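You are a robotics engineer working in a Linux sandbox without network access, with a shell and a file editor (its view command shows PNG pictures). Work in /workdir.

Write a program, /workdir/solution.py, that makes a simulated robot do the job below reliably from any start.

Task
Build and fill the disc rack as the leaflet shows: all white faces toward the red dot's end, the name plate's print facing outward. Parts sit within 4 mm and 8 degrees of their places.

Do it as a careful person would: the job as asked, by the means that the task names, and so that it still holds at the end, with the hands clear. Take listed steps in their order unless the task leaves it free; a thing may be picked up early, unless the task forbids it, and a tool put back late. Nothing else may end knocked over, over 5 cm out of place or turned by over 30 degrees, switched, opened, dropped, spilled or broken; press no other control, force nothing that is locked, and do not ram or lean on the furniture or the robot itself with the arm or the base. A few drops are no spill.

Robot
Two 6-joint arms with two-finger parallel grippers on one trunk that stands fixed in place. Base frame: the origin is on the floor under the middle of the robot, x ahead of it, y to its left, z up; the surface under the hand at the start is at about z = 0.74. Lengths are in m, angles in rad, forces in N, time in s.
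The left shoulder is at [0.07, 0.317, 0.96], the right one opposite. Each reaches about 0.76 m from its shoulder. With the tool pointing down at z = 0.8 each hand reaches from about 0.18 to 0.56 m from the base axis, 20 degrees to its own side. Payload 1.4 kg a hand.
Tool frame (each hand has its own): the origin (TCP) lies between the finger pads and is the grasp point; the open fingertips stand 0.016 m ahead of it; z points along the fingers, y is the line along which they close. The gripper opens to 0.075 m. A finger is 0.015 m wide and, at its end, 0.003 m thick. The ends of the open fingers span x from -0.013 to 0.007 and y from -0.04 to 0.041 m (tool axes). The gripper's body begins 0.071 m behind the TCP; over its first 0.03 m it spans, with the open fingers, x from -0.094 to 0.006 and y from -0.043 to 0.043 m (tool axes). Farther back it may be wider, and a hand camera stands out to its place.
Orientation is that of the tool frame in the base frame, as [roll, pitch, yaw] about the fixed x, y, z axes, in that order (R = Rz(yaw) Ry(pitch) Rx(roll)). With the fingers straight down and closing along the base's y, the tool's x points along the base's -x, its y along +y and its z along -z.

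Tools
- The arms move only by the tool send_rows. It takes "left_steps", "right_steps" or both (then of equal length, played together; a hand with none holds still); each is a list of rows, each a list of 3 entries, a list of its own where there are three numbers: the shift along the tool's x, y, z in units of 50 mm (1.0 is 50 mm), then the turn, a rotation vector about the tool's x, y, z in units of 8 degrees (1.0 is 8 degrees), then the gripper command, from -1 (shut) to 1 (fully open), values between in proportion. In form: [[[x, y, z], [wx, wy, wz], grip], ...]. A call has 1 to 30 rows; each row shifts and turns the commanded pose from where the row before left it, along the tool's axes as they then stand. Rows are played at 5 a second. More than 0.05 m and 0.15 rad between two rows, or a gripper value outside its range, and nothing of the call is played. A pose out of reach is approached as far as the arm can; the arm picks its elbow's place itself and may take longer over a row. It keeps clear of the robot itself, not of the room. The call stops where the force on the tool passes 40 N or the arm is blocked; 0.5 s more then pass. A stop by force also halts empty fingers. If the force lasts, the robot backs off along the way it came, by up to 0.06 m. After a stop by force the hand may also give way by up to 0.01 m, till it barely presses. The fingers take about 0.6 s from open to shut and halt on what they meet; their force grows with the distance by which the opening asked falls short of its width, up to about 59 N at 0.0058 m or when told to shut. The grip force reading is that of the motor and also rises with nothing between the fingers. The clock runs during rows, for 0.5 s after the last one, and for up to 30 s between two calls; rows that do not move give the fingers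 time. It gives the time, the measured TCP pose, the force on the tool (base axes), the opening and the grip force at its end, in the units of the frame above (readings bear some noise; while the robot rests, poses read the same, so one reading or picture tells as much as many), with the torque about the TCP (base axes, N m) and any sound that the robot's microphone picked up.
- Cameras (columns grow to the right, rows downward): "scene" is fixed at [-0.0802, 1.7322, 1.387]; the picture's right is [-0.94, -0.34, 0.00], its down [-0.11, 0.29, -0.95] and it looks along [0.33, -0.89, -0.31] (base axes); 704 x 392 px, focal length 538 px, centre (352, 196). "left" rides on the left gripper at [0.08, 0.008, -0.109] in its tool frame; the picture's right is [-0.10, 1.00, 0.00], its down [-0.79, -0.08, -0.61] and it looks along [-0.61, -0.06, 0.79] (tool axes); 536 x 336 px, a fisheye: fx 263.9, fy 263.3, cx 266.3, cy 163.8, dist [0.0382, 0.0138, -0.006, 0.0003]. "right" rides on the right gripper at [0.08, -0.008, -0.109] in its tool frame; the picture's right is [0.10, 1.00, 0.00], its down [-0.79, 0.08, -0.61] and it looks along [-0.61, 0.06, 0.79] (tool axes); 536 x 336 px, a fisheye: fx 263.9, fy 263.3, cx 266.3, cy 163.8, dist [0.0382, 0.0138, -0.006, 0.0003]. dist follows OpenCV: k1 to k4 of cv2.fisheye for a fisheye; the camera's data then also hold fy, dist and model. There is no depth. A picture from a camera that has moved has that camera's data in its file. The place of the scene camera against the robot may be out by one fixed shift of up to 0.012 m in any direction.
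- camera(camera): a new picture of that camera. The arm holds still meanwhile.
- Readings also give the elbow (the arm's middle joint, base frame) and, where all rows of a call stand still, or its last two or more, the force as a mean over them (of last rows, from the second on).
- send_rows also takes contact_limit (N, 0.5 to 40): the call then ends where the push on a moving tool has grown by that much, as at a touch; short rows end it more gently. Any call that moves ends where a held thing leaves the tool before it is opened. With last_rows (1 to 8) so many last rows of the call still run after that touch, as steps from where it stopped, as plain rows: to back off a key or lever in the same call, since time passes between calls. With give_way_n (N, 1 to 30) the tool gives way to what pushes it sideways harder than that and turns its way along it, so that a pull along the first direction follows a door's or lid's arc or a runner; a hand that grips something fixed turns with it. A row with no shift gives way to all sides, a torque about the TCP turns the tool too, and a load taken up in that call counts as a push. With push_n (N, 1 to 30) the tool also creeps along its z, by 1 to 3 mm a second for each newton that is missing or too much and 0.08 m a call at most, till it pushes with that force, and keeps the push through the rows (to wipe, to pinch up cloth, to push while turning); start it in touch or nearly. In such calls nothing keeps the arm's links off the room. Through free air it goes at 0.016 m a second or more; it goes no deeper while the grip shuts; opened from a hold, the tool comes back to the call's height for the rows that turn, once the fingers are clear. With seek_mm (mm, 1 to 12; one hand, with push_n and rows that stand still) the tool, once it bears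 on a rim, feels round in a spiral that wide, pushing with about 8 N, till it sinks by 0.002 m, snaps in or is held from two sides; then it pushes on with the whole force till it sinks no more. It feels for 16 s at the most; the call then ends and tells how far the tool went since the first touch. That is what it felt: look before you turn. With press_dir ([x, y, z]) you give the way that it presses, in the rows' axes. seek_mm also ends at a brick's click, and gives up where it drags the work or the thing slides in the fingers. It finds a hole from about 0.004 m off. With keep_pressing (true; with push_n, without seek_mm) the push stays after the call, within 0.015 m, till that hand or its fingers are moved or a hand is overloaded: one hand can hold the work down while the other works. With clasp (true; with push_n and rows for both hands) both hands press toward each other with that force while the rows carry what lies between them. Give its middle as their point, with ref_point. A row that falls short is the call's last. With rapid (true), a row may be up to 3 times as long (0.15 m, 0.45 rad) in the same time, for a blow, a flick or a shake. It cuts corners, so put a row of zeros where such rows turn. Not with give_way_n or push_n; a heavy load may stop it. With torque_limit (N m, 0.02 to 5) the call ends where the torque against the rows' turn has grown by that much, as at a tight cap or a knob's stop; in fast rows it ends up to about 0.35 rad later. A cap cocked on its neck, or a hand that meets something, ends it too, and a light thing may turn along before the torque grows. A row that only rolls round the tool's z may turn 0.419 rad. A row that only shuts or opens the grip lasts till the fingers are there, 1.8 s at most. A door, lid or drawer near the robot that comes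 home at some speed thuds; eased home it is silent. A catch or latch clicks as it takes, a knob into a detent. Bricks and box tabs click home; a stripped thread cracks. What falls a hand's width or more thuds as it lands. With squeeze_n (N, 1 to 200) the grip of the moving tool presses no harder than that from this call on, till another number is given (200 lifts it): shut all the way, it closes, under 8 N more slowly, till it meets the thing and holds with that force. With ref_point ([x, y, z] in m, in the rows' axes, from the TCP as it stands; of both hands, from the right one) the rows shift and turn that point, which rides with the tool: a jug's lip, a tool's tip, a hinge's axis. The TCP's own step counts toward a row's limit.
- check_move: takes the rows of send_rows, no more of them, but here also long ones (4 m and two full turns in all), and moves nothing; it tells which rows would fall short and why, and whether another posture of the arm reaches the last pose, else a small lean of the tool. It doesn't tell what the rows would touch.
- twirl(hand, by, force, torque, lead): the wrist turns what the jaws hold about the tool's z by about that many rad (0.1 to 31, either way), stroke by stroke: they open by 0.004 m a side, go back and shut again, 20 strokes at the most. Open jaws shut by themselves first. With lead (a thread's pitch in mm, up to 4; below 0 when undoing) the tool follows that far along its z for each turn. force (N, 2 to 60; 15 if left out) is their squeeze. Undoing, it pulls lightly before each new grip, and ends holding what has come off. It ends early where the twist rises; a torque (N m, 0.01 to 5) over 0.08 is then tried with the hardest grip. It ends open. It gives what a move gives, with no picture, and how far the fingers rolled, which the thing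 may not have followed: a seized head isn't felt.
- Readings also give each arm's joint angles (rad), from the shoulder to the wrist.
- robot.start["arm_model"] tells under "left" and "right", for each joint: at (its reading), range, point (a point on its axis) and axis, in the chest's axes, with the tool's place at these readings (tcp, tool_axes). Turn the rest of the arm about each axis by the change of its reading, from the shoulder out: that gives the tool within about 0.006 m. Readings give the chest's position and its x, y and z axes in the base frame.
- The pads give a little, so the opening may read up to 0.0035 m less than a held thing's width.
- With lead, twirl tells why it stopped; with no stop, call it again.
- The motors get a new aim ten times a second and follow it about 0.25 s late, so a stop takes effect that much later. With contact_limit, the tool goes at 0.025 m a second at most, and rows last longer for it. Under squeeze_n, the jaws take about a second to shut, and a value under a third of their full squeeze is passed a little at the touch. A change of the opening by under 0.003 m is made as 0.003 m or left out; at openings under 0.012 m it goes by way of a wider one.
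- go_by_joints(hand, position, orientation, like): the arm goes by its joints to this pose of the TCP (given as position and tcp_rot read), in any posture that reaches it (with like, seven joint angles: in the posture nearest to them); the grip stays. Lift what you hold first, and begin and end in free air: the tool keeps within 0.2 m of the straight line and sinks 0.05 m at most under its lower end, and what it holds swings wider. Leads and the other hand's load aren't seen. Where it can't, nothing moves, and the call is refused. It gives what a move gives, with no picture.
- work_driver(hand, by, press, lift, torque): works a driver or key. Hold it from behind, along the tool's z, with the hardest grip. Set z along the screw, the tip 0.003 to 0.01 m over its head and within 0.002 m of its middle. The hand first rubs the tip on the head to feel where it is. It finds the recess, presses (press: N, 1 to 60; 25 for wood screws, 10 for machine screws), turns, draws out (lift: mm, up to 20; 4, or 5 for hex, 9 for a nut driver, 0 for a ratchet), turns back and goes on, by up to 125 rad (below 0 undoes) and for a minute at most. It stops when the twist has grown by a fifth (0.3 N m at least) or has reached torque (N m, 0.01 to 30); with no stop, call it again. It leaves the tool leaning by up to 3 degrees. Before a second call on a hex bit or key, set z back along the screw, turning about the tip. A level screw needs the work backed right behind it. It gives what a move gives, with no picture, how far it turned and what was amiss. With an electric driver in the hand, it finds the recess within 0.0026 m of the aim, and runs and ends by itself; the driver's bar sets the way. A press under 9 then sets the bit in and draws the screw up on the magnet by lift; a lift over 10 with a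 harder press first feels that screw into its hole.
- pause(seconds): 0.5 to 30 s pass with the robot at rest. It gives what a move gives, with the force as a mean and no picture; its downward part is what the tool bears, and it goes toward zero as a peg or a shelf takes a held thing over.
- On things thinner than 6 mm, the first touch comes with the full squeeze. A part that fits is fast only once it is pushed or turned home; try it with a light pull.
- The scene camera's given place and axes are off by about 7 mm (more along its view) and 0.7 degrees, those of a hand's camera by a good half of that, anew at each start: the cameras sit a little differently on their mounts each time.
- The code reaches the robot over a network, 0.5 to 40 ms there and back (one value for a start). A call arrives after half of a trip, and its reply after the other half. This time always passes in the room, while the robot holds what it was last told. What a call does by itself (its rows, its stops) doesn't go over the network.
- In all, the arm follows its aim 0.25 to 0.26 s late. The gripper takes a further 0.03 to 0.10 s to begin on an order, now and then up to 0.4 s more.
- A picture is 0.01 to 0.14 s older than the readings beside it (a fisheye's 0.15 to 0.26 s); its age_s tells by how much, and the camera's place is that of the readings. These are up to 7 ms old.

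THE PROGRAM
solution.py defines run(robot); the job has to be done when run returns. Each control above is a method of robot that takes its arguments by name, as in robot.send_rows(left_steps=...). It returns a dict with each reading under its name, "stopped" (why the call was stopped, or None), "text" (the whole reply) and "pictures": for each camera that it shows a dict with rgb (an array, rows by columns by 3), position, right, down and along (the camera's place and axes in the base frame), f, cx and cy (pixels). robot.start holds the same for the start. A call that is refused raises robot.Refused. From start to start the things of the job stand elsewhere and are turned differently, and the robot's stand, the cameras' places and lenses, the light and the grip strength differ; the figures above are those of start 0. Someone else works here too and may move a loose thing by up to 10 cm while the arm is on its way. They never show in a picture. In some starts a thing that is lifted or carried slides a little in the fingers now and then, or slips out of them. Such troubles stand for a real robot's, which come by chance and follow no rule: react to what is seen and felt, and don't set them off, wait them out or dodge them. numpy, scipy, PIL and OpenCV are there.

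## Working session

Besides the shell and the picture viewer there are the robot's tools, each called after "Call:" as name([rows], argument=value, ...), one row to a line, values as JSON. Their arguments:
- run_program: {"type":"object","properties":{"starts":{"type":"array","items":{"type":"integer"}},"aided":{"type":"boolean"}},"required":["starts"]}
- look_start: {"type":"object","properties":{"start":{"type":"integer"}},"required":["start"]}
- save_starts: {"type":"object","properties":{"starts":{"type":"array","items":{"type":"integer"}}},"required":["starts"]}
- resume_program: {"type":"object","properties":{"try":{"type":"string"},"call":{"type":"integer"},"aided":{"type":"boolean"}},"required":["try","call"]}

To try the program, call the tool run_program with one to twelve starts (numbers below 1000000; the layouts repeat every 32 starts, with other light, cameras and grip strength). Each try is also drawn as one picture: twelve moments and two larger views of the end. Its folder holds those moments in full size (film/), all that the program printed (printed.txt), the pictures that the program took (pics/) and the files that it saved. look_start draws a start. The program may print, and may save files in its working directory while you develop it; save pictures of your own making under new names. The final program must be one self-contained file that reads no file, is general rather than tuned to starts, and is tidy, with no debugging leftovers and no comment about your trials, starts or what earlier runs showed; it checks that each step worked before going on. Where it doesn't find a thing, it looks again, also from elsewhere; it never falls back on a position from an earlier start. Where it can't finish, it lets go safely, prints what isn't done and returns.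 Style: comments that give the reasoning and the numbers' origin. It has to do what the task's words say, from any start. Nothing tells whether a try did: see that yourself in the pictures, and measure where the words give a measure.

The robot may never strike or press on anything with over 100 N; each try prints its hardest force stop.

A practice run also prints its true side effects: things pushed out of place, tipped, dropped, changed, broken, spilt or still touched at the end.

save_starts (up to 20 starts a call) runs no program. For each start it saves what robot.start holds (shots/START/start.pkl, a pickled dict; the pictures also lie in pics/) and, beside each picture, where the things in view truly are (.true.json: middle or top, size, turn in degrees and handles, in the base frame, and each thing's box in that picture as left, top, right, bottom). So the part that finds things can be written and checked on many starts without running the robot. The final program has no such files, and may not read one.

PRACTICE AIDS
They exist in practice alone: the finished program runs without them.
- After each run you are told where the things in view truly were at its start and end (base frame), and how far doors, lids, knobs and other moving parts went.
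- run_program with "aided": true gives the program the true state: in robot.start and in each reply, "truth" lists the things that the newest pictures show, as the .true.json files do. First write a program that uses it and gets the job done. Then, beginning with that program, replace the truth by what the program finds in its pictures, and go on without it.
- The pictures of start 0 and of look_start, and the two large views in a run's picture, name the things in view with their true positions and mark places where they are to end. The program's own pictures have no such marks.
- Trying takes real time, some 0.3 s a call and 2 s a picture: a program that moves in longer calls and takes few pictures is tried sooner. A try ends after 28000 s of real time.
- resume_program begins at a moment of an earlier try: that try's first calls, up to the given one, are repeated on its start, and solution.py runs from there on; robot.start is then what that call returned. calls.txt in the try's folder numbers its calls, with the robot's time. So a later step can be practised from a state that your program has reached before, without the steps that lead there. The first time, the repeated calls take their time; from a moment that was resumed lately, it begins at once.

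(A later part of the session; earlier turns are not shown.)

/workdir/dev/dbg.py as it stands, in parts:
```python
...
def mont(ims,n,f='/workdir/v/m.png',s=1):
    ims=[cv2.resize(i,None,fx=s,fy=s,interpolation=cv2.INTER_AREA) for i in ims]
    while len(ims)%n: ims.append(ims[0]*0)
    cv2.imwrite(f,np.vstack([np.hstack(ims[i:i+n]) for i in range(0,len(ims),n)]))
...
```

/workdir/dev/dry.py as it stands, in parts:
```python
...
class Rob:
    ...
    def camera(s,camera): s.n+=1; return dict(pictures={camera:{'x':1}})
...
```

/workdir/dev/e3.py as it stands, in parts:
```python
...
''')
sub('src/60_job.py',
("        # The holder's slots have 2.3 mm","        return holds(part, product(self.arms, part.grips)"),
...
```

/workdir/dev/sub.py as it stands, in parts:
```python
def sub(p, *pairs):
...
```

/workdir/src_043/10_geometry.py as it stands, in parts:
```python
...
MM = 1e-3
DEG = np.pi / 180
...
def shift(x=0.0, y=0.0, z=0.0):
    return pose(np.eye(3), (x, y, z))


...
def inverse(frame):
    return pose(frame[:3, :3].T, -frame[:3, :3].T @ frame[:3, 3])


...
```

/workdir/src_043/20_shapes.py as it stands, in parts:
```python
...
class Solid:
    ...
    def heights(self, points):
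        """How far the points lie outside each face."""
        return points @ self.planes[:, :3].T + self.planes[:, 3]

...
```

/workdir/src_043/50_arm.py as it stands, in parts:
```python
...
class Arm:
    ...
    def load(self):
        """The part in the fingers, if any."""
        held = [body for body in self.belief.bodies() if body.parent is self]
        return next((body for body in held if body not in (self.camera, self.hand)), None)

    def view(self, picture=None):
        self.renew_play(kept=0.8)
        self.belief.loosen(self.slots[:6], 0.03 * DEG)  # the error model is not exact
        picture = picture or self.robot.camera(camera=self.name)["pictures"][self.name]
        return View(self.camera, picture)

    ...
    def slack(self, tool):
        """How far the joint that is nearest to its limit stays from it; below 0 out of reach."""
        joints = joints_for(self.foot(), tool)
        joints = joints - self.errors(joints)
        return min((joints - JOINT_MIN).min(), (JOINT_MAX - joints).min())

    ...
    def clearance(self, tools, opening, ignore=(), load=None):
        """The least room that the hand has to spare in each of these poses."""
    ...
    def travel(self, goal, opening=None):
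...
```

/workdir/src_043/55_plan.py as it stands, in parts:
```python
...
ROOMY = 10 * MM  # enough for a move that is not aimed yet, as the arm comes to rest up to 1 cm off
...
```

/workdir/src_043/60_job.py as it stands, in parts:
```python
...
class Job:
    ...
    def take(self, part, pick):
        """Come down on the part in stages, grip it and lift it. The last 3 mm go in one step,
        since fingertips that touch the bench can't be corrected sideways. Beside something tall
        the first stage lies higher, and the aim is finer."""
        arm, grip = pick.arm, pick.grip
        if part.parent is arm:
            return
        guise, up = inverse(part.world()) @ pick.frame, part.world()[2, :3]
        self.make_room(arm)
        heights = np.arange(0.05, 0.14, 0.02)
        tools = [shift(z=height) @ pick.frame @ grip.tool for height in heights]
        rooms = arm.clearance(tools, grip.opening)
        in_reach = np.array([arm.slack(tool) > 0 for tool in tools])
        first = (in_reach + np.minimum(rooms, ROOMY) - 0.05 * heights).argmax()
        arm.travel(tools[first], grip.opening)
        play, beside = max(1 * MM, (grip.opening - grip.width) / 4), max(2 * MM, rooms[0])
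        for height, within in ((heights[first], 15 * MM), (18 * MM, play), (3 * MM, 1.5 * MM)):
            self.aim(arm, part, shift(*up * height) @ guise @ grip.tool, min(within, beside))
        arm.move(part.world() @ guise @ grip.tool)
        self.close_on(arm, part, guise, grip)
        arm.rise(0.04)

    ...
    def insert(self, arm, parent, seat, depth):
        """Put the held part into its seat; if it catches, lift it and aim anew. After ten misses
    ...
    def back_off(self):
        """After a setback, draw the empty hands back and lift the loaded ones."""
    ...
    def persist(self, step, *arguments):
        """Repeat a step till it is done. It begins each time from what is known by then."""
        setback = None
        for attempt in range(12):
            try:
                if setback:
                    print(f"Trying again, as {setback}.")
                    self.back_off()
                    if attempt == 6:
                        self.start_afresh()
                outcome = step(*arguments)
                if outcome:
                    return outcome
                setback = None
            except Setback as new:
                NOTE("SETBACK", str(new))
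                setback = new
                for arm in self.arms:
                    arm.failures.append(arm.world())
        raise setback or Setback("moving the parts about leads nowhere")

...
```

View /workdir/v/m.png

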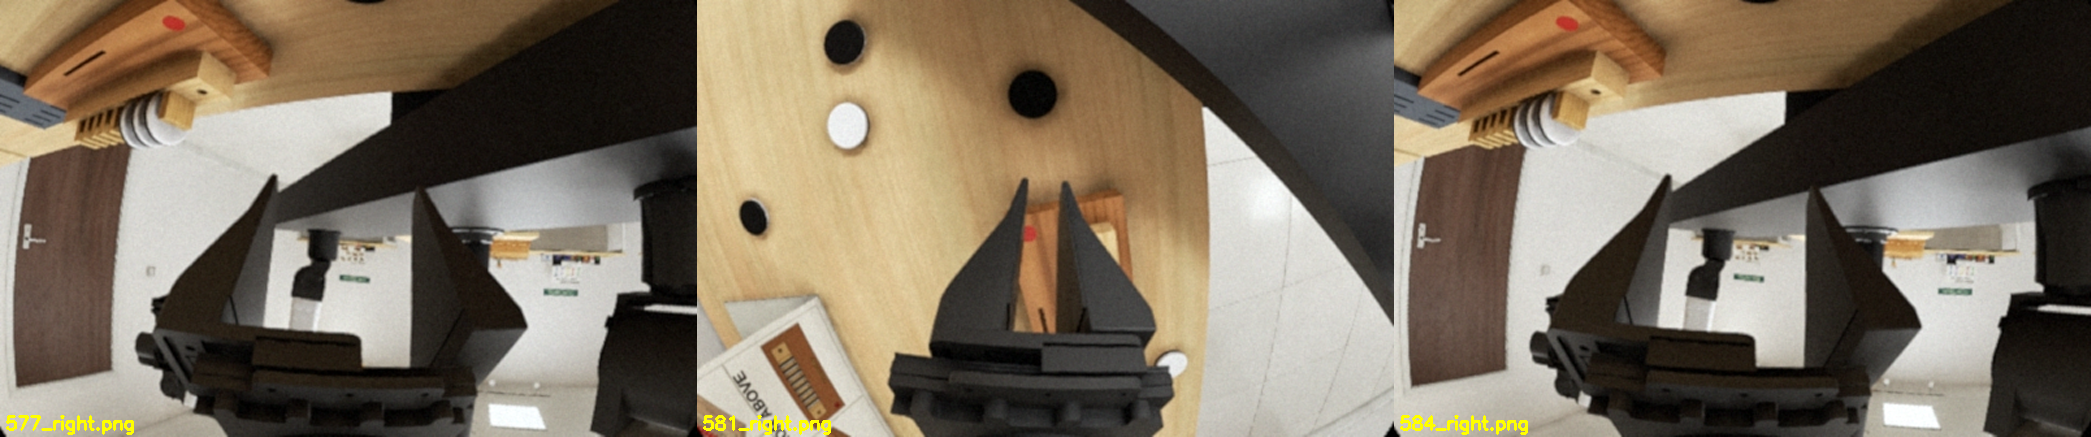

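```bash
cd /workdir && sed -n 1,140p src/40_vision.py
```

```text
# ---------------------------------------------------------------------------------------------
# Seeing
# ---------------------------------------------------------------------------------------------

# From log red, green and blue to brightness and two colour contrasts. Red against green gets the
# most weight: it parts the plinth from the pale wood and hardly changes in a shadow.
CONTRASTS = np.float32([[0.35, 2.5, 0], [0.45, -2.5, 0.8], [0.2, 0, -0.8]])
FAINT, CLEAR = 0.03, 0.12  # log contrast a pixel: wood grain stays below the first
GAMMA = 2.2


def edge_strength(slopes, one_way):
    return np.where(one_way, np.maximum(slopes[..., 0], 0), length(slopes))


class View:
    """One picture of a hand camera."""

    def __init__(self, camera, picture):
        self.camera, self.belief, self.picture = camera, camera.belief, picture
        self.rgb = np.float32(picture["rgb"])
        self.size = np.array(self.rgb.shape[1::-1])
        # The lens blurs light, not pixel values, so an edge is at its true place only in
        # linear light. The rough search can do with a softer picture.
        self.light = cv2.GaussianBlur((self.rgb / 255) ** GAMMA, (0, 0), 0.6)
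        soft = np.log(cv2.GaussianBlur(self.rgb, (0, 0), 1.1) + 12) @ CONTRASTS
        self.slopes = [cv2.Sobel(soft, -1, 1, 0) / 8, cv2.Sobel(soft, -1, 0, 1) / 8]
        for slope in self.slopes:
            slope[[0, -1]] = slope[:, [0, -1]] = 0

    def pixels(self, points):
        """OpenCV's fisheye model. The given centre counts from the corner of the first pixel."""
        lens = self.picture
        local = apply(inverse(self.camera.world()), points)
        aside = length(local[..., :2])[..., None] + 1e-12
        angle = np.arctan2(aside, local[..., 2:])
        bent = angle * np.polyval([*lens["dist"][::-1], 1], np.minimum(angle, 1.6) ** 2)
        return (local[..., :2] * bent / aside * (lens["f"], lens["fy"])
                + (lens["cx"] - 0.5, lens["cy"] - 0.5))

    def frames(self, points):
        """Which points are inside the picture, whose corners are black."""
        offsets = abs(self.pixels(points) - self.size / 2)
        return (offsets < self.size / 2 - 5).all(-1) & (length(offsets) < 0.53 * self.size[0])

    def shows(self, points, within=np.inf):
        """Which points are inside the picture, not hidden, and no farther away than this."""
        eye = self.camera.world()[:3, 3]
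        shown = self.frames(points) & (length(points - eye) < within)
        shown[shown] = self.belief.unhidden(points[shown], eye)
        return shown

    def overlooks(self, body):
        """Whether the body is so plainly in view that a failed fit means it is gone."""
        points = apply(body.world(), body.shape.points[::10])
        eye = self.camera.world()[:3, 3]
        shown = self.frames(points) & (length(points - eye) < 0.45)
        return (shown & self.belief.unhidden(points, eye, body.family())).mean() > 0.8

    def colours(self, points):
        pixels = np.float32(self.pixels(points))
        return cv2.remap(self.rgb, pixels[..., 0], pixels[..., 1], cv2.INTER_LINEAR)

    def samples(self, bodies):
        """The edge samples that ought to show, and how the belief's slots move their pixels."""
        eye = self.camera.world()[:3, 3]
        rows, owners = [], []
        for index, body in enumerate(bodies):
            frame = body.world()
            edges = body.shape.edges(apply(inverse(frame), eye)).reshape(-1, 3, 3) @ frame[:3, :3].T
            edges[:, 0] += frame[:3, 3]
            rows.append(edges)
            owners += [index] * len(edges)
        rows = np.vstack(rows)
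        shown = (self.frames if isinstance(bodies[0].shape, Hand) else self.shows)(rows[:, 0])
        points, stretch, bright = rows[shown].transpose(1, 0, 2)
        owners = np.array(owners)[shown]
        pixels = self.pixels(points)
        lens = np.dstack([self.pixels(points + 1e-5 * axis) - pixels for axis in (X, Y, Z)]) / 1e-5
        along = np.einsum("nij,nj->ni", lens, stretch)
        normals = along[:, ::-1] * (-1, 1) / (length(along)[:, None] + 1e-9)
        normals[np.einsum("ni,nij,nj->n", normals, lens, bright) < 0] *= -1
        twists = np.array([body.twists() for body in bodies]) - self.camera.twists()
        motion = np.concatenate([lens, np.cross(points[:, None], lens)], 2) @ twists[owners]
        # Samples nearer together than 4 pixels tell the same thing twice.
        return SimpleNamespace(pixels=pixels, normals=normals, one_way=bright.any(1), motion=motion,
                               weights=np.minimum(length(along) / 4, 1), owners=owners)

    def nearest_edges(self, samples, reach):
        """How far along each sample's normal the likeliest edge is, and how clear (0 to 1)."""
        steps = np.arange(-reach - 1, reach + 1.1, 0.5)
        points = samples.pixels[:, None] + steps[:, None] * samples.normals[:, None]
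        aside = (samples.normals[:, ::-1] * (-1, 1))[:, None]
        light = sum(cv2.remap(self.light, np.float32(points + k * aside), None, cv2.INTER_CUBIC,
                              borderMode=cv2.BORDER_REPLICATE) for k in (-1, 0, 1)) / 3
        slopes = (light[:, 2:] - light[:, :-2]) / (light.mean(1, keepdims=True) + 0.01)
        strength = edge_strength(slopes @ CONTRASTS / GAMMA, samples.one_way[:, None])
        before, here, after = strength[:, :-2], strength[:, 1:-1], strength[:, 2:]
        peaks = here * ((here >= before) & (here > after) & (here > FAINT))
        bend = np.minimum(before - 2 * here + after, -1e-9)
        offsets = steps[2:-2] + 0.25 * (before - after) / bend  # the top of a parabola
        best = np.arange(len(peaks)), (peaks * np.exp(-(steps[2:-2] / reach) ** 2)).argmax(1)
        return np.where(peaks[best] > 0, offsets[best], reach), np.minimum(peaks[best] / CLEAR, 1)

    def support(self, bodies):
        """The share of the bodies' edges that the picture has within a pixel of their place."""
        samples = self.samples(bodies)
        if samples.weights.sum() < 5:
            return 0.0
        offsets, clarity = self.nearest_edges(samples, 2)
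        return np.average((abs(offsets) < 1) * clarity, weights=samples.weights)

    def rough_steps(self, samples, root, reach):
        """Try many plausible changes of the belief (in standard deviations: columns of root). Give
        the one that lays the samples best on edges, then the best that is 2 pixels from it, and so
        on. The three changes that move the pixels most are scanned in a grid up to reach pixels;
        the best hits are then varied in all six."""
        picked = slice(None, None, 1 + len(samples.pixels) // 300)
        pixels, weights = samples.pixels[picked], samples.weights[picked]
        normals = np.float32(samples.normals[picked])
        motion = (samples.motion[picked] @ root).reshape(2 * len(pixels), -1)
        squares, modes = np.linalg.eigh(motion.T @ motion / len(pixels))
        sizes, modes = np.sqrt(abs(squares[::-1][:6])) + 1e-6, modes.T[::-1][:6]

        def best_of(trials):
            moved = pixels + (trials @ (motion @ modes.T).T).reshape(len(trials), -1, 2)
            columns, rows = np.clip(moved.round().astype(int), 0, self.size - 1).transpose(2, 0, 1)
            slopes = sum(self.slopes[k][rows, columns] * normals[:, k, None] for k in (0, 1))
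            hits = np.minimum(edge_strength(slopes, samples.one_way[picked]) / CLEAR, 1)
            merit = hits @ weights / weights.sum() - 0.004 * (trials ** 2).sum(1)
            merit -= sum(length((trials - step) * sizes) < 2 for step in given)
            return trials[np.argsort(-merit)[:25]]

        counts = (np.minimum(3.2 * sizes[:3], (reach, reach, reach / 2)) / 2).astype(int)
        grid = np.array(list(product(*(range(-n, n + 1) for n in counts), [0], [0], [0])))
        chance, given = np.random.default_rng(0), []
        while True:
            best = best_of(2 * grid / sizes)
            for spread in (2.0, 1.2, 0.7):
                noise = chance.normal(size=(30, *best.shape)) * np.minimum(spread / sizes, 0.7)
```

```bash
cd /workdir && sed -n 1,130p src/55_plan.py
```

```text
# ---------------------------------------------------------------------------------------------
# Planning
# ---------------------------------------------------------------------------------------------

EASY_SPOT = np.array([0.36, 0.0])  # both arms reach it in nearly any posture
MEETING_SPOTS = np.array([(0.32, 0, 0.88), (0.38, 0.04, 0.9), (0.3, 0.1, 0.88), (0.34, 0, 0.96)])
TIGHT = -2.5 * MM  # the least room at the end of an aimed move; the hand's model is a little stout
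ROOMY = 10 * MM  # enough for a move that is not aimed yet, as the arm comes to rest up to 1 cm off


def awkwardness(arm, tool, headroom):
    """The cost of a posture, or None if the arm can't work from 5 mm under it up to headroom."""
    if tool[2, 2] > -0.4 or arm.slack(shift(z=-5 * MM) @ tool) < 0:
        return None
    slack = min(arm.slack(tool), arm.slack(shift(z=headroom) @ tool))
    if slack < 0:
        return None
    # Joints near their limits cost most. With the wrist rolled, the fingers close along the arm,
    # where it is half as exact. And after a failure another way is worth a try.
    return (3 * max(0, 0.35 - slack) + 0.3 * np.arccos(-tool[2, 2])
            + 0.2 * abs(joints_for(arm.base, tool)[5])
            + sum(0.5 * np.exp(-(apart(tool, failure) / 0.03) ** 2) for failure in arm.failures))


def holds(part, ways, frames, spread, headroom=0.04):
    """For each way (an arm and a grip), the best of the frames (a cost and a pose of the part) in
    which the hand has reach and room, cheapest first. Spread fingers need more room."""
    found = []
    ignore = [part] + [body for body in part.belief.bodies() if isinstance(body.shape, Hand)]
    for arm, grip in ways:
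        options = [SimpleNamespace(arm=arm, grip=grip, frame=frame, cost=cost + grip.cost + more)
                   for cost, frame in frames
                   if (more := awkwardness(arm, frame @ grip.tool, headroom)) is not None]
        if options:
            tools = [shift(z=z) @ option.frame @ grip.tool
                     for option in options for z in (0, headroom)]
            room = arm.clearance(tools, grip.opening if spread else grip.width + 5 * MM, ignore)
            for option, overhead in zip(options, room[1::2]):
                option.cost += 40 * max(0, ROOMY - overhead)
            options = list(compress(options, room.reshape(-1, 2).min(1) > TIGHT))
        for option in options:
            if abs(option.frame[2, 0]) > 0.5:  # the camera may lose a lying part behind the rack
                eye = (option.frame @ grip.tool @ arm.camera.state)[:3, 3]
                corners = apply(option.frame, part.shape.solids[0].corners * (0, 1, 1))
                option.cost += 4 * (1 - part.belief.unhidden(corners, eye, ignore).mean())
        found += sorted(options, key=lambda option: option.cost)[:1]
    return sorted(found, key=lambda option: option.cost)


def meeting(pick, put):
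    """A pose of the part in which the arm that picks it can hand it to the one that puts it in,
    or None. The two hands point down in a V."""
    given, taken = pick.grip.tool, put.grip.tool
    for taker in (Hand(put.grip.width), Hand(put.grip.opening)):
        gaps = Hand(pick.grip.width).gaps(apply(inverse(given) @ taken, taker.points))
        if (gaps < 1.5 * taker.margins()).any():  # the errors of both arms add up
            return None
    across, up = unit(given[:3, 2] - taken[:3, 2]), -unit(given[:3, 2] + taken[:3, 2])
    level = inverse(pose(np.c_[across, np.cross(up, across), up], 0))
    options = []
    for spot, yaw, tilt, roll in product(MEETING_SPOTS * (1, pick.arm.side, 1),
                                         range(-180, 180, 20), (-25, -10, 5), (-25, 0, 25)):
        place = (shift(*spot) @ turn(Z * yaw * DEG) @ turn(Y * tilt * DEG) @ turn(X * roll * DEG)
                 @ level)
        slack = pick.arm.slack(place @ given)
        if slack > 0.1:
            slack = min(slack, *(put.arm.slack(place @ taken @ shift(z=z)) for z in (0, -0.06)))
        if slack > 0.1:
            options.append((spot[2] + 0.1 * abs(roll * DEG) - min(slack, 0.4), place))
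    ignore = [pick.arm.load(), pick.arm.hand, put.arm.hand]
    for _, place in sorted(options, key=lambda option: option[0]):
        if all(way.arm.clearance([place @ way.grip.tool], 0.064, ignore)[0] > 0.015
               for way in (pick, put)):
            return place
    return None


def best_plan(part, picks, puts):
    """The cheapest pick and put that share their grip or allow a hand-over, with the place of that
    hand-over; or None. The rail is too long to be swung about between the hands."""
    def cost(pair):
        return pair[0].cost + pair[1].cost + 1.5 * (pair[0].arm is not pair[1].arm)

    for pick, put in sorted(product(picks, puts), key=cost):
        if pick.arm is put.arm:
            if pick.grip is put.grip:
                return pick, put, None
        elif not isinstance(part.shape, Rail) and (place := meeting(pick, put)) is not None:
            return pick, put, place
    return None


def room_on_way(body, frames, ignore=()):
    """The least gap between the body, in these poses, and the other things on the bench."""
    carried = [other for other in body.belief.bodies() if other.root().parent]
    points = np.array([apply(frame, body.shape.points) for frame in frames])
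    return body.belief.gaps(points, [*carried, *body.family(), *ignore]).min()


def cells_under(body, place):
    """The index into BENCH of the cells that the body covers in this place."""
    cells = (apply(place, body.shape.points) - BENCH[0, 0])[:, :2] / CELL
    return tuple(np.clip(cells.round().astype(int), 0, np.subtract(BENCH.shape[:2], 1)).T)


def resting(part, grip):
    """How a part in this grip can rest on the bench: on the side that points away from the hand,
    and rather on a face than on an edge."""
    level = min((shift(), turn(Y * np.pi / 2), turn(-Y * np.pi / 2)),
                key=lambda level: (level @ grip.tool)[2, 2] - 0.1 * abs(level[2, 0]))
    return shift(z=-apply(level, part.shape.points)[:, 2].min()) @ level


def free_places(part, arm, grip):
    """Poses in which the arm could put the part down on the open bench, the handiest first."""
    stance, bare = resting(part, grip), part.belief.bare
    spots = sorted(BENCH[12:26:2, 18:64:2].reshape(-1, 3),  # x from 0.24 to 0.48, y within 0.44
                   key=lambda spot: length(spot[:2] - EASY_SPOT))
    for spot, yaw in product(spots, [0] if isinstance(part.shape, Disc) else range(0, 360, 30)):
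        # The yaw counts from the way in which the arm comes straight on.
        straight = bearing(spot - arm.base) - bearing(-(stance @ grip.tool)[:2, 0])
        place = shift(*spot) @ turn(Z * (straight + yaw * DEG)) @ stance
        if (bare[cells_under(part, place)].all() and room_on_way(part, [place]) > 0.02
                and holds(part, [(arm, grip)], [(0, place)], spread=True)):
            yield place


def swept(way, place):
    """Whether the plinth, on this way, closes in on a disc at this place to under 14 mm."""
    gaps = Plinth().gaps(np.array([(inverse(frame) @ place)[:3, 3] for frame in way]))
```

```bash
cd /workdir && cat src/50_arm.py
```

```text
# ---------------------------------------------------------------------------------------------
# Moving
# ---------------------------------------------------------------------------------------------

WIDEST = 0.075  # the gripper's full opening
# How the true arm differs from its readings, as fitted to pictures of things at rest (which it
# explains to 1 mm): each joint has a fixed offset and a play that is new after every move, and the
# wrist sags under the hand's weight (rad for each metre of lever). With the hand pointing down
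# 0.35 m ahead of the foot, the offsets only turn the hand, as if the foot had shifted against them.
JOINT_OFFSET = np.array([0.6, 0.6, 0.8, 3.5, 2, 2.5]) * DEG
JOINT_PLAY = np.array([0.15, 0.15, 0.15, 0.2, 0.2, 0.25]) * DEG
WRIST_SAG = 0.08
FOOT_AT_EASE = np.array([-0.35, 0, 0.1])
FOOT_SHIFTS = -joint_twists(chain(FOOT_AT_EASE, joints_for(FOOT_AT_EASE, hand_at(0 * Z))))[:3]


class Arm:
    """One arm with its hand and camera. All poses that it takes and gives are true ones, as far
    as they are known. Its state is the offsets, the play, the sag and a free shift of the foot."""

    def __init__(self, robot, belief, name):
        self.robot, self.name = robot, name
        self.side = 1 if name == "left" else -1
        self.base = np.array([0.06, 0.3 * self.side, 0.96])
        belief.enrol(self, 16)
        self.forget_errors()
        # The mean of the mounts that the robot reports; its description gives the scatter.
        right, along = np.array([[-0.0983, 0.9952, 0.001], [-0.6093, -0.0606, 0.7906]])
        right, along = right * (self.side, 1, self.side), along * (1, self.side, 1)
        axes = Rotation.from_matrix(np.c_[right, np.cross(along, right), along]).as_matrix()
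        self.camera = Body(belief, name + " camera", Shape())
        self.camera.put(self, pose(axes, (0.08, 0.0078 * self.side, -0.1097)), doubt(4, 0.3))
        self.hand = Body(belief, name + " hand", None)
        self.hand.put(self, shift())
        self.joints, self.strain = np.zeros(6), np.zeros(3)
        self.failures = []  # the poses in which a step failed
        self.read(robot.start)
        self.asked_opening = self.opening

    def forget_errors(self):
        self.state = np.r_[np.zeros(12), WRIST_SAG, np.zeros(3)]
        deviations = np.r_[JOINT_OFFSET, JOINT_PLAY, 0.03, [3 * MM] * 3]
        self.belief.loosen(self.slots, deviations, kept=0.0)

    def read(self, reply):
        self.reading = pose(Rotation.from_euler("xyz", reply[self.name + "_tcp_rot"]).as_matrix(),
                            reply[self.name + "_position"])
        joints = joints_for(self.base, self.reading)
        self.renew_play(kept=np.exp(-abs(joints - self.joints) / (5 * DEG)))
        self.joints = joints
        self.opening = reply[self.name + "_opening"]
        self.hand.shape = Hand(self.opening)

    def renew_play(self, kept):
        self.state = self.state * np.r_[np.ones(6), np.ones(6) * kept, np.ones(4)]
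        self.belief.loosen(self.slots[6:12], JOINT_PLAY * np.sqrt(1 - kept ** 2), kept)

    def correct(self, step):
        self.state = self.state + step

    @staticmethod
    def lever(joints):
        """How far out from the wrist's pitch joint the hand's weight hangs."""
        return np.sin(joints[1:4].sum()) * (WRIST + 0.06 * np.cos(joints[4]))

    def errors(self, joints):
        sag = self.state[12] * self.lever(joints)
        return self.state[:6] + self.state[6:12] + (0, 0, 0, sag, 0, 0)

    def foot(self):
        return self.base + FOOT_SHIFTS @ self.state[:6] + self.state[13:]

    def frames(self):
        return chain(self.foot(), self.joints + self.errors(self.joints))

    def world(self):
        return self.frames()[-1]

    def twists(self):
        joints, foot = joint_twists(self.frames()), np.eye(6, 3)
        twists = np.zeros((6, len(self.belief.covariance)))
        twists[:, self.slots] = np.c_[joints + foot @ FOOT_SHIFTS, joints,
                                      joints[:, 3] * self.lever(self.joints), foot]
        return twists

    def load(self):
        """The part in the fingers, if any."""
        held = [body for body in self.belief.bodies() if body.parent is self]
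        return next((body for body in held if body not in (self.camera, self.hand)), None)

    def view(self, picture=None):
        self.renew_play(kept=0.8)
        self.belief.loosen(self.slots[:6], 0.03 * DEG)  # the error model is not exact
        picture = picture or self.robot.camera(camera=self.name)["pictures"][self.name]
        return View(self.camera, picture)

    # -- what the arm can do

    def slack(self, tool):
        """How far the joint that is nearest to its limit stays from it; below 0 out of reach."""
        joints = joints_for(self.foot(), tool)
        joints = joints - self.errors(joints)
        return min((joints - JOINT_MIN).min(), (JOINT_MAX - joints).min())

    def posture(self, tool, spare=0.0):
        """The true joint angles that come nearest to this pose, this far inside their limits."""
        low, high = JOINT_MIN + spare, JOINT_MAX - spare
        joints = joints_for(self.foot(), tool, bent=low[2] + self.errors(self.joints)[2])
        return np.clip(joints, low + self.errors(joints), high + self.errors(joints))

    def reading_for(self, tool):
        """The pose that the robot will report when the tool is truly in this one."""
        joints = self.posture(tool)
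        return chain(self.base, joints - self.errors(joints))[-1]

    def clearance(self, tools, opening, ignore=(), load=None):
        """The least room that the hand has to spare in each of these poses."""
        hand = Hand(opening)
        points, margins = hand.points, hand.margins()
        if load:
            points = np.vstack([points, apply(load.state, load.shape.points)])
            margins = np.r_[margins, np.zeros(len(load.shape.points))]
        points = np.array([apply(tool, points) for tool in tools])
        gaps = self.belief.gaps(points, ignore=[self.hand, self.load(), *ignore])
        room = (np.minimum(gaps, points[..., 2] - TABLE) - margins).min(1)
        # The robot halts the hand before its shelf by the readings, which may be 2 cm out.
        for index in np.flatnonzero(points[..., 0].min(1) < 0.22):
            as_read = apply(self.reading_for(tools[index]), hand.points)
            room[index] = min(room[index], Shelf().gaps(as_read).min() - 4 * MM)
        return room

    # -- moves

    def send(self, rows):
        grip = min(2 * self.asked_opening / WIDEST - 1, 1.0)
        rows = [[list(row[:3, 3] / 0.05), list(turn_of(row) / (8 * DEG)), grip] for row in rows]
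        for first in range(0, len(rows), 30):
            try:
                reply = self.robot.send_rows(**{self.name + "_steps": rows[first:first + 30]})
            except self.robot.Refused as refusal:
                raise Setback(f"a move was refused ({refusal})") from refusal
            for member in self.belief.members:
                if isinstance(member, Arm):
                    member.read(reply)
            if reply["stopped"] or "out of reach" in reply["text"]:
                break
        return reply

    def move(self, *goals, stride=0.035, opening=None, rest=0):
        """Go straight through the goals. The rows are reckoned from where the arm is read to be,
        while they act on what it was last told, so each move also makes up for the last one's lag.
        Against a hindrance these lags would add up to a hard push. So their sum, the strain, is
        cut back to the 6 mm that the joints' friction can call for."""
        if opening is not None:
            self.asked_opening = opening
        excess = self.strain * max(0, 1 - 6 * MM / (length(self.strain) + 1e-9))
        start, last, rows = self.reading, shift(*excess) @ self.reading, []
        for goal in goals or [self.world()]:
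            aim = self.reading_for(goal)
            way = inverse(last) @ aim
            count = 1 + int(max(length(way[:3, 3]) / stride, length(turn_of(way)) / 0.145))
            stations = [blend(last, aim, k / count) for k in range(count + 1)]
            rows += [inverse(a) @ b for a, b in zip(stations, stations[1:])]
            last = aim
        stopped = self.send(rows + [shift()] * rest)["stopped"]
        # The lag after a long way is the arm's sag, not strain. A stop leaves none of either.
        kept = 0.0 if stopped else np.exp(-(length((self.reading - start)[:3, 3]) / 0.05) ** 2)
        self.strain = kept * (self.strain - excess + (last - self.reading)[:3, 3])
        held = [body for body in self.belief.bodies() if isinstance(body.parent, Arm)]
        for part in held:
            if isinstance(part, Part) and part.parent.opening < part.grip.width / 3:
                part.lose()
                part.fallen = True
                raise Setback(f"the {part.name} has slipped out of the fingers")
        if stopped:
            raise Setback(stopped)

    def settle(self, goal, within):
        """Friction leaves the arm some millimetres off, so ask again for what is missing. The
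        still rows let it come to rest for the next picture, which is 0.25 s old."""
        for _ in range(2):
            self.move(goal, stride=0.015, rest=1)
            if apart(self.world(), goal) < within:
                break

    def rise(self, height):
        self.move(shift(z=height) @ self.world(), stride=0.012)

    def route(self, goal):
        """Poses that lead to the goal: up, over by turning all joints evenly (which stays within
        their ranges), and down. It is the lowest one with 15 mm to spare, else the freest; less
        will do only right over an end that has less. Beside the shelf the way up slants forward.
        A row that takes a joint to its limit ends the call, and a sagging joint is told about a
        degree more than it reads; so the way keeps twice that inside the limits."""
        start, best = self.world(), (-np.inf, None)
        opening = max(self.opening, self.asked_opening)
        ends = np.array([start, goal])
        at_ends = self.clearance(ends, opening, load=self.load())
        heights = sorted(product((0, 0.04, 0.09, 0.15), repeat=2), key=sum)
        for up, lifts in product((Z, Z + X / 2), heights):
            first = self.posture(shift(*up * lifts[0]) @ start, spare=2 * DEG)
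            last = self.posture(shift(*up * lifts[1]) @ goal, spare=2 * DEG)
            count = 2 + int(max(length(last - first) / 0.12, length((goal - start)[:3, 3]) / 0.03))
            poses = [chain(self.foot(), joints)[-1] for joints in np.linspace(first, last, count)]
            aside = length((np.array(poses)[:, None] - ends)[..., :2, 3])
            enough = (at_ends + 0.4 * aside).min(1, initial=0.015) - 1 * MM
            spare = (self.clearance(poses, opening, load=self.load()) - enough).min()
            if spare > min(best[0] + 1 * MM, 0):
                best = spare, poses[lifts[0] == 0:count - (lifts[1] == 0)] + [goal]
            if spare > 0:
                break
        return best[1]

    def travel(self, goal, opening=None):
        if opening is not None:
            self.asked_opening = opening
        self.move(*self.route(goal), stride=0.045, rest=1)
        if length((self.reading_for(goal) - self.reading)[:3, 3]) > 0.08:
            raise Setback(f"the {self.name} arm has stopped short on its way")
```

```bash
cd /workdir/dev && cat > cams.py <<'E'
import sys,glob,json,numpy as np
d=glob.glob(f'/workdir/runs/{sys.argv[1]}*')[0]
prev=None; groups=[]
for f in sorted(glob.glob(d+'/pics/*.json')):
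    if 'true' in f or 'scene' in f: continue
    j=json.load(open(f)); p=np.array(j['position']); n=f.split('/')[-1][:-5].replace('_left','L').replace('_right','R')
    if prev is None or np.linalg.norm((p-prev)[:2])>0.06: groups.append([])
    groups[-1].append((n,p)); prev=p
print(' | '.join(f"{g[0][0]}-{g[-1][0]}({len(g)})" for g in groups))
E
python3 cams.py 044_start526; echo; python3 cams.py 043_start513; echo; python3 cams.py 044_start523
```

```text
000L-000L(1) | 000R-000R(1) | 005L-005L(1) | 010R-010R(1) | 014R-014R(1) | 019L-024L(3) | 037L-042L(3) | 050L-062L(5) | 066L-070L(3) | 078L-109L(12) | 113L-117L(3) | 124L-137L(6) | 141L-145L(3) | 152L-204L(19) | 208L-212L(3) | 218L-233L(7) | 237L-241L(3) | 247L-286L(15) | 289L-294L(3) | 301L-314L(6) | 318L-322L(3) | 328L-415L(34) | 425L-429L(3) | 436L-451L(7) | 456R-460R(3) | 466R-466R(1) | 469L-474L(3) | 482L-493L(5) | 498R-502R(3) | 508R-508R(1) | 511L-516L(3) | 524L-535L(5) | 540R-544R(3) | 550R-550R(1) | 553L-558L(3) | 566L-577L(5) | 581R-585R(3) | 592R-592R(1) | 595L-600L(3) | 607L-621L(6) | 625R-629R(3) | 635R-635R(1) | 638L-646L(4) | 653L-666L(6) | 671R-676R(3) | 682R-682R(1) | 685L-694L(5) | 701L-712L(5) | 716R-720R(3) | 726R-726R(1) | 729L-734L(3) | 742L-756L(6) | 760R-764R(3) | 770R-770R(1) | 774L-779L(3) | 786L-805L(8) | 808L-808L(1) | 812L-816L(3) | 822L-835L(6)

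000L-000L(1) | 000R-000R(1) | 005L-005L(1) | 010R-010R(1) | 014R-014R(1) | 019L-024L(3) | 037L-050L(5) | 058L-069L(5) | 073L-077L(3) | 085L-099L(6) | 103L-107L(3) | 114L-128L(6) | 131L-136L(3) | 142L-166L(10) | 170L-174L(3) | 181L-267L(32) | 278L-288L(5) | 295L-311L(7) | 315L-319L(3) | 325L-344L(8) | 347L-356L(5) | 362L-375L(6) | 378L-382L(3) | 388L-476L(33) | 480R-485R(3) | 491R-491R(1) | 495L-503L(4) | 510L-522L(5) | 526R-530R(3) | 536R-536R(1) | 540L-544L(3) | 551L-562L(5) | 567R-571R(3) | 577R-577R(1) | 580L-584L(3) | 592L-602L(5) | 606R-610R(3) | 617R-617R(1) | 620L-625L(3) | 632L-644L(5) | 648R-652R(3) | 658R-658R(1) | 661L-667L(3) | 675L-686L(5) | 690R-695R(3) | 702R-702R(1) | 705L-712L(4) | 719L-729L(5) | 734R-738R(3) | 744R-744R(1) | 747L-751L(3) | 758L-770L(5) | 774R-778R(3) | 784R-784R(1) | 787L-792L(3) | 800L-810L(5) | 813L-813L(1) | 816L-825L(5) | 831L-853L(9)

000L-000L(1) | 000R-000R(1) | 005L-005L(1) | 010R-010R(1) | 014R-014R(1) | 019L-019L(1) | 024R-024R(1) | 029L-038L(4) | 052L-058L(4) | 066L-086L(7) | 090L-124L(11) | 127L-132L(3) | 139L-152L(6) | 155L-159L(3) | 166L-197L(12) | 201L-205L(3) | 211L-232L(8) | 235L-239L(3) | 246L-282L(14) | 286L-291L(3) | 297L-321L(10) | 324L-328L(3) | 334L-358L(10) | 362L-371L(5) | 377L-434L(23) | 439R-443R(3) | 449R-449R(1) | 452L-457L(3) | 465L-483L(7) | 487R-493R(4) | 499R-499R(1) | 503L-510L(4) | 517L-530L(6) | 534R-538R(3) | 544R-544R(1) | 547L-553L(3) | 560L-571L(5) | 576R-586R(4) | 589L-593L(3) | 601L-612L(5) | 616R-622R(4) | 629R-629R(1) | 632L-640L(4) | 647L-659L(5) | 663R-667R(3) | 673R-673R(1) | 676L-682L(4) | 690L-701L(5) | 705R-709R(3) | 716R-716R(1) | 719L-723L(3) | 730L-743L(6) | 746L-753L(4) | 766R-770R(3) | 776R-776R(1) | 779L-786L(3) | 793L-804L(5) | 807L-807L(1) | 810L-817L(4) | 824L-843L(9)
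```

```bash
cd /workdir/dev && cat > pc.py <<'E'
import sys,glob,cv2
from dbg import mont
d=glob.glob(f'/workdir/runs/{sys.argv[1]}*')[0]; a,b=int(sys.argv[2]),int(sys.argv[3])
ims=[]
for p in sorted(glob.glob(f'{d}/pics/*.png')):
    k=int(p.split('/')[-1][:3])
    if a<=k<=b:
        im=cv2.resize(cv2.imread(p)[50:210,226:306],None,fx=2.5,fy=2.5,interpolation=cv2.INTER_CUBIC); cv2.putText(im,str(k),(5,im.shape[0]-8),0,.6,(0,255,255),2); ims.append(im)
mont(ims,10)
E
python3 pc.py 044_start526 330 451
```

```text
(no output)
```

View /workdir/v/m.png

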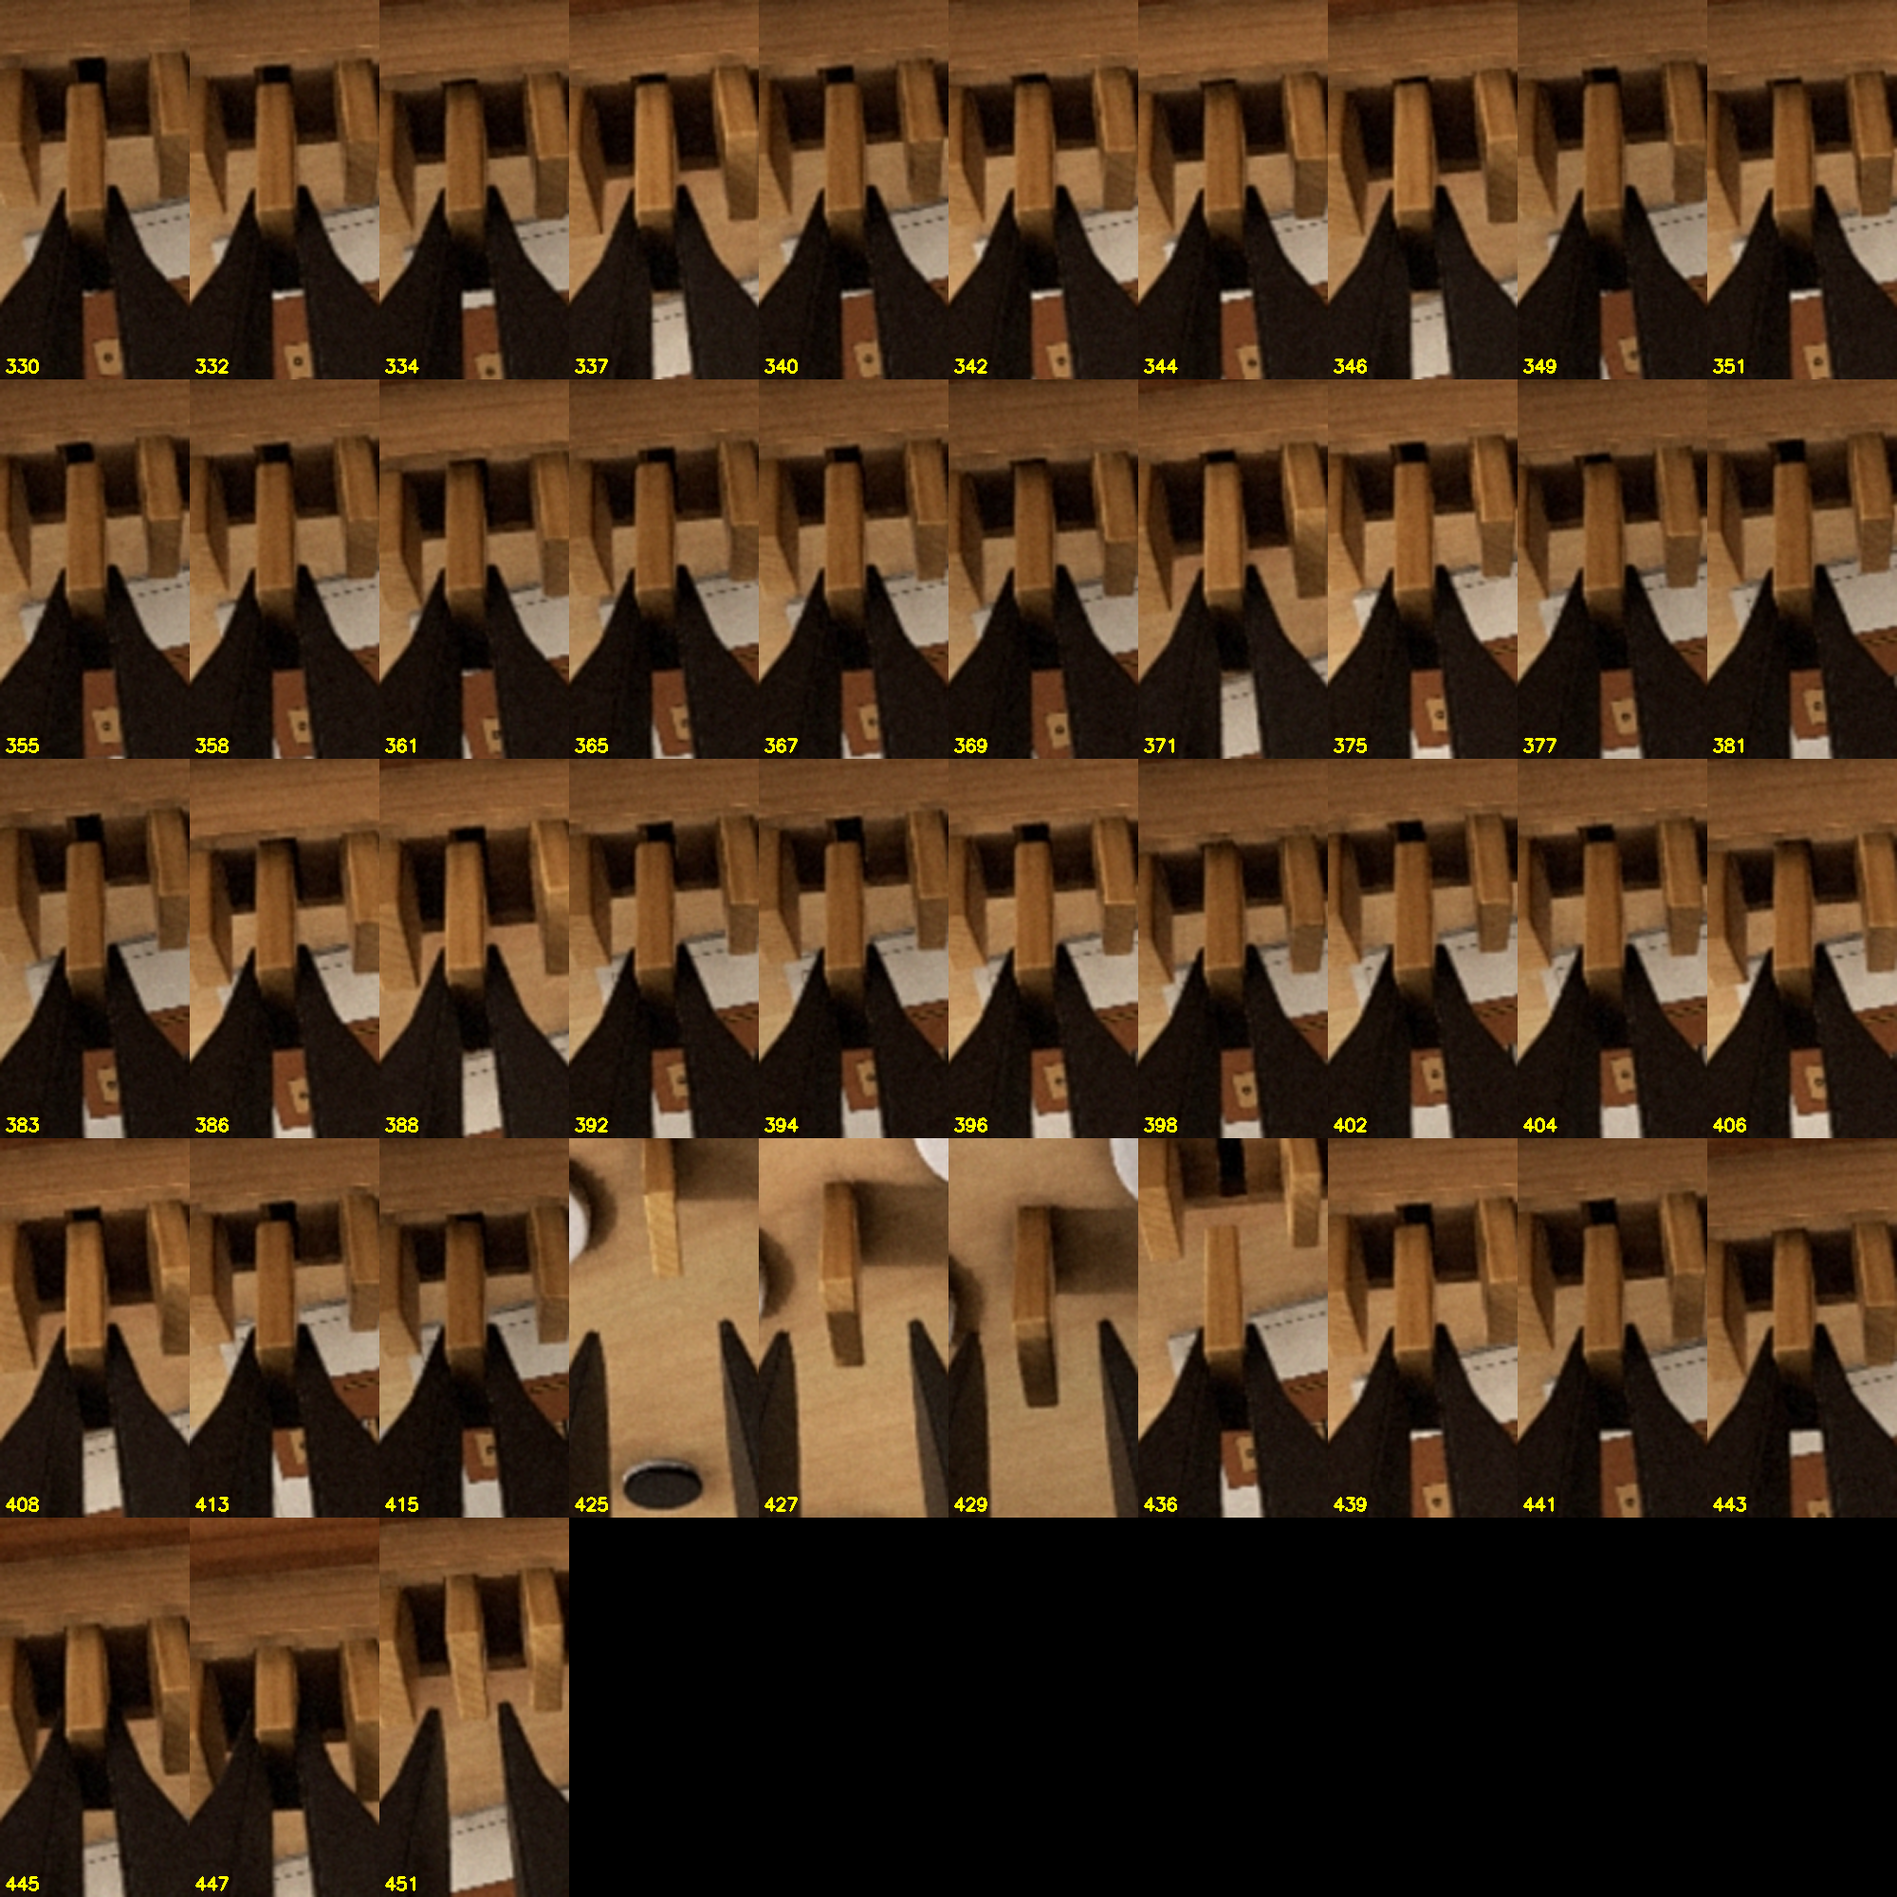

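```bash
cd /workdir/dev && cat > /tmp/p.py <<'E'
import sys; sys.path.insert(0,'/workdir/dev')
from sub import sub
sub('src/60_job.py',
'''        the first stage lies higher, and the aim is finer."""
        arm, grip = pick.arm, pick.grip
''',
'''        the aim is finer, and the first stage lies higher, as far as the part stays in view."""
        def over(height):
            return shift(z=height) @ pick.frame @ grip.tool

        def room(height):
            return arm.clearance([over(height)], grip.opening)[0]

        def drawbacks(height):
            # The picture ends 36 degrees over its middle, and the part's own size takes 8 of them.
            _, down, ahead = (inverse(over(height) @ arm.camera.state) @ pick.frame)[:3, 3]
            return (arm.slack(over(height)) < 0, max(np.arctan2(-down, ahead), 28 * DEG),
                    0.05 * height - min(room(height), ROOMY))

        arm, grip = pick.arm, pick.grip
''',
'''        heights = np.arange(0.05, 0.14, 0.02)
        tools = [shift(z=height) @ pick.frame @ grip.tool for height in heights]
        rooms = arm.clearance(tools, grip.opening)
        in_reach = np.array([arm.slack(tool) > 0 for tool in tools])
        first = (in_reach + np.minimum(rooms, ROOMY) - 0.05 * heights).argmax()
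        arm.travel(tools[first], grip.opening)
        play, beside = max(1 * MM, (grip.opening - grip.width) / 4), max(2 * MM, rooms[0])
        for height, within in ((heights[first], 15 * MM), (18 * MM, play), (3 * MM, 1.5 * MM)):
''',
'''        first = min(np.arange(0.05, 0.14, 0.02), key=drawbacks)
        arm.travel(over(first), grip.opening)
        play, beside = max(1 * MM, (grip.opening - grip.width) / 4), max(2 * MM, room(0.05))
        for height, within in ((first, 15 * MM), (18 * MM, play), (3 * MM, 1.5 * MM)):
''',
'''        setback = None
        for attempt in range(12):
            try:
                if setback:
                    print(f"Trying again, as {setback}.")
                    self.back_off()
                    if attempt == 6:
''',
'''        setback, setbacks = None, 0
        for _ in range(20):
            try:
                if setback:
                    print(f"Trying again, as {setback}.")
                    self.back_off()
                    if setbacks % 6 == 0:
''',
'''                setback = new
''',
'''                setback, setbacks = new, setbacks + 1
''')
E
cd /workdir && python3 /tmp/p.py; cd /workdir; diff src_043/60_job.py src/60_job.py; cat build.sh; cat dev/sub.py
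```

```text
281c281,293
<         the first stage lies higher, and the aim is finer."""
---
>         the aim is finer, and the first stage lies higher, as far as the part stays in view."""
>         def over(height):
>             return shift(z=height) @ pick.frame @ grip.tool
> 
>         def room(height):
>             return arm.clearance([over(height)], grip.opening)[0]
> 
>         def drawbacks(height):
>             # The picture ends 36 degrees over its middle, and the part's own size takes 8 of them.
>             _, down, ahead = (inverse(over(height) @ arm.camera.state) @ pick.frame)[:3, 3]
>             return (arm.slack(over(height)) < 0, max(np.arctan2(-down, ahead), 28 * DEG),
>                     0.05 * height - min(room(height), ROOMY))
> 
287,294c299,302
<         heights = np.arange(0.05, 0.14, 0.02)
<         tools = [shift(z=height) @ pick.frame @ grip.tool for height in heights]
<         rooms = arm.clearance(tools, grip.opening)
<         in_reach = np.array([arm.slack(tool) > 0 for tool in tools])
<         first = (in_reach + np.minimum(rooms, ROOMY) - 0.05 * heights).argmax()
<         arm.travel(tools[first], grip.opening)
<         play, beside = max(1 * MM, (grip.opening - grip.width) / 4), max(2 * MM, rooms[0])
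<         for height, within in ((heights[first], 15 * MM), (18 * MM, play), (3 * MM, 1.5 * MM)):
---
>         first = min(np.arange(0.05, 0.14, 0.02), key=drawbacks)
>         arm.travel(over(first), grip.opening)
>         play, beside = max(1 * MM, (grip.opening - grip.width) / 4), max(2 * MM, room(0.05))
>         for height, within in ((first, 15 * MM), (18 * MM, play), (3 * MM, 1.5 * MM)):
523,524c531,532
<         setback = None
<         for attempt in range(12):
---
>         setback, setbacks = None, 0
>         for _ in range(20):
529c537
<                     if attempt == 6:
---
>                     if setbacks % 6 == 0:
537c545
<                 setback = new
---
>                 setback, setbacks = new, setbacks + 1
#!/bin/sh
# build.sh [final]: join the parts into solution.py; without "final" the logging hooks are appended
cd /workdir
if [ "$1" = final ]; then cat src/[0-8]*.py | grep -v '^ *NOTE(' > solution.py; else cat src/*.py > solution.py; fi
python3 -m py_compile solution.py && wc -l solution.py
def sub(p, *pairs):
    p='/workdir/'+p; s=open(p).read()
    for a,b in zip(pairs[::2],pairs[1::2]):
        if isinstance(a,tuple):
            assert s.count(a[0])==1,(p,a[0],s.count(a[0]))
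            i=s.index(a[0]); j=s.index(a[1],i) if a[1] else len(s); s=s[:i]+b+s[j:]
        else:
            assert s.count(a)==1,(p,a,s.count(a)); s=s.replace(a,b)
    open(p,'w').write(s)
```

```bash
cd /workdir && ./build.sh final && awk 'length>100' solution.py | wc -l && grep -c NOTE solution.py; python3 -m pyflakes solution.py 2>/dev/null; cp solution.py solution_045.py; cp -r src src_045
```

```text
2010 solution.py
0
0
```

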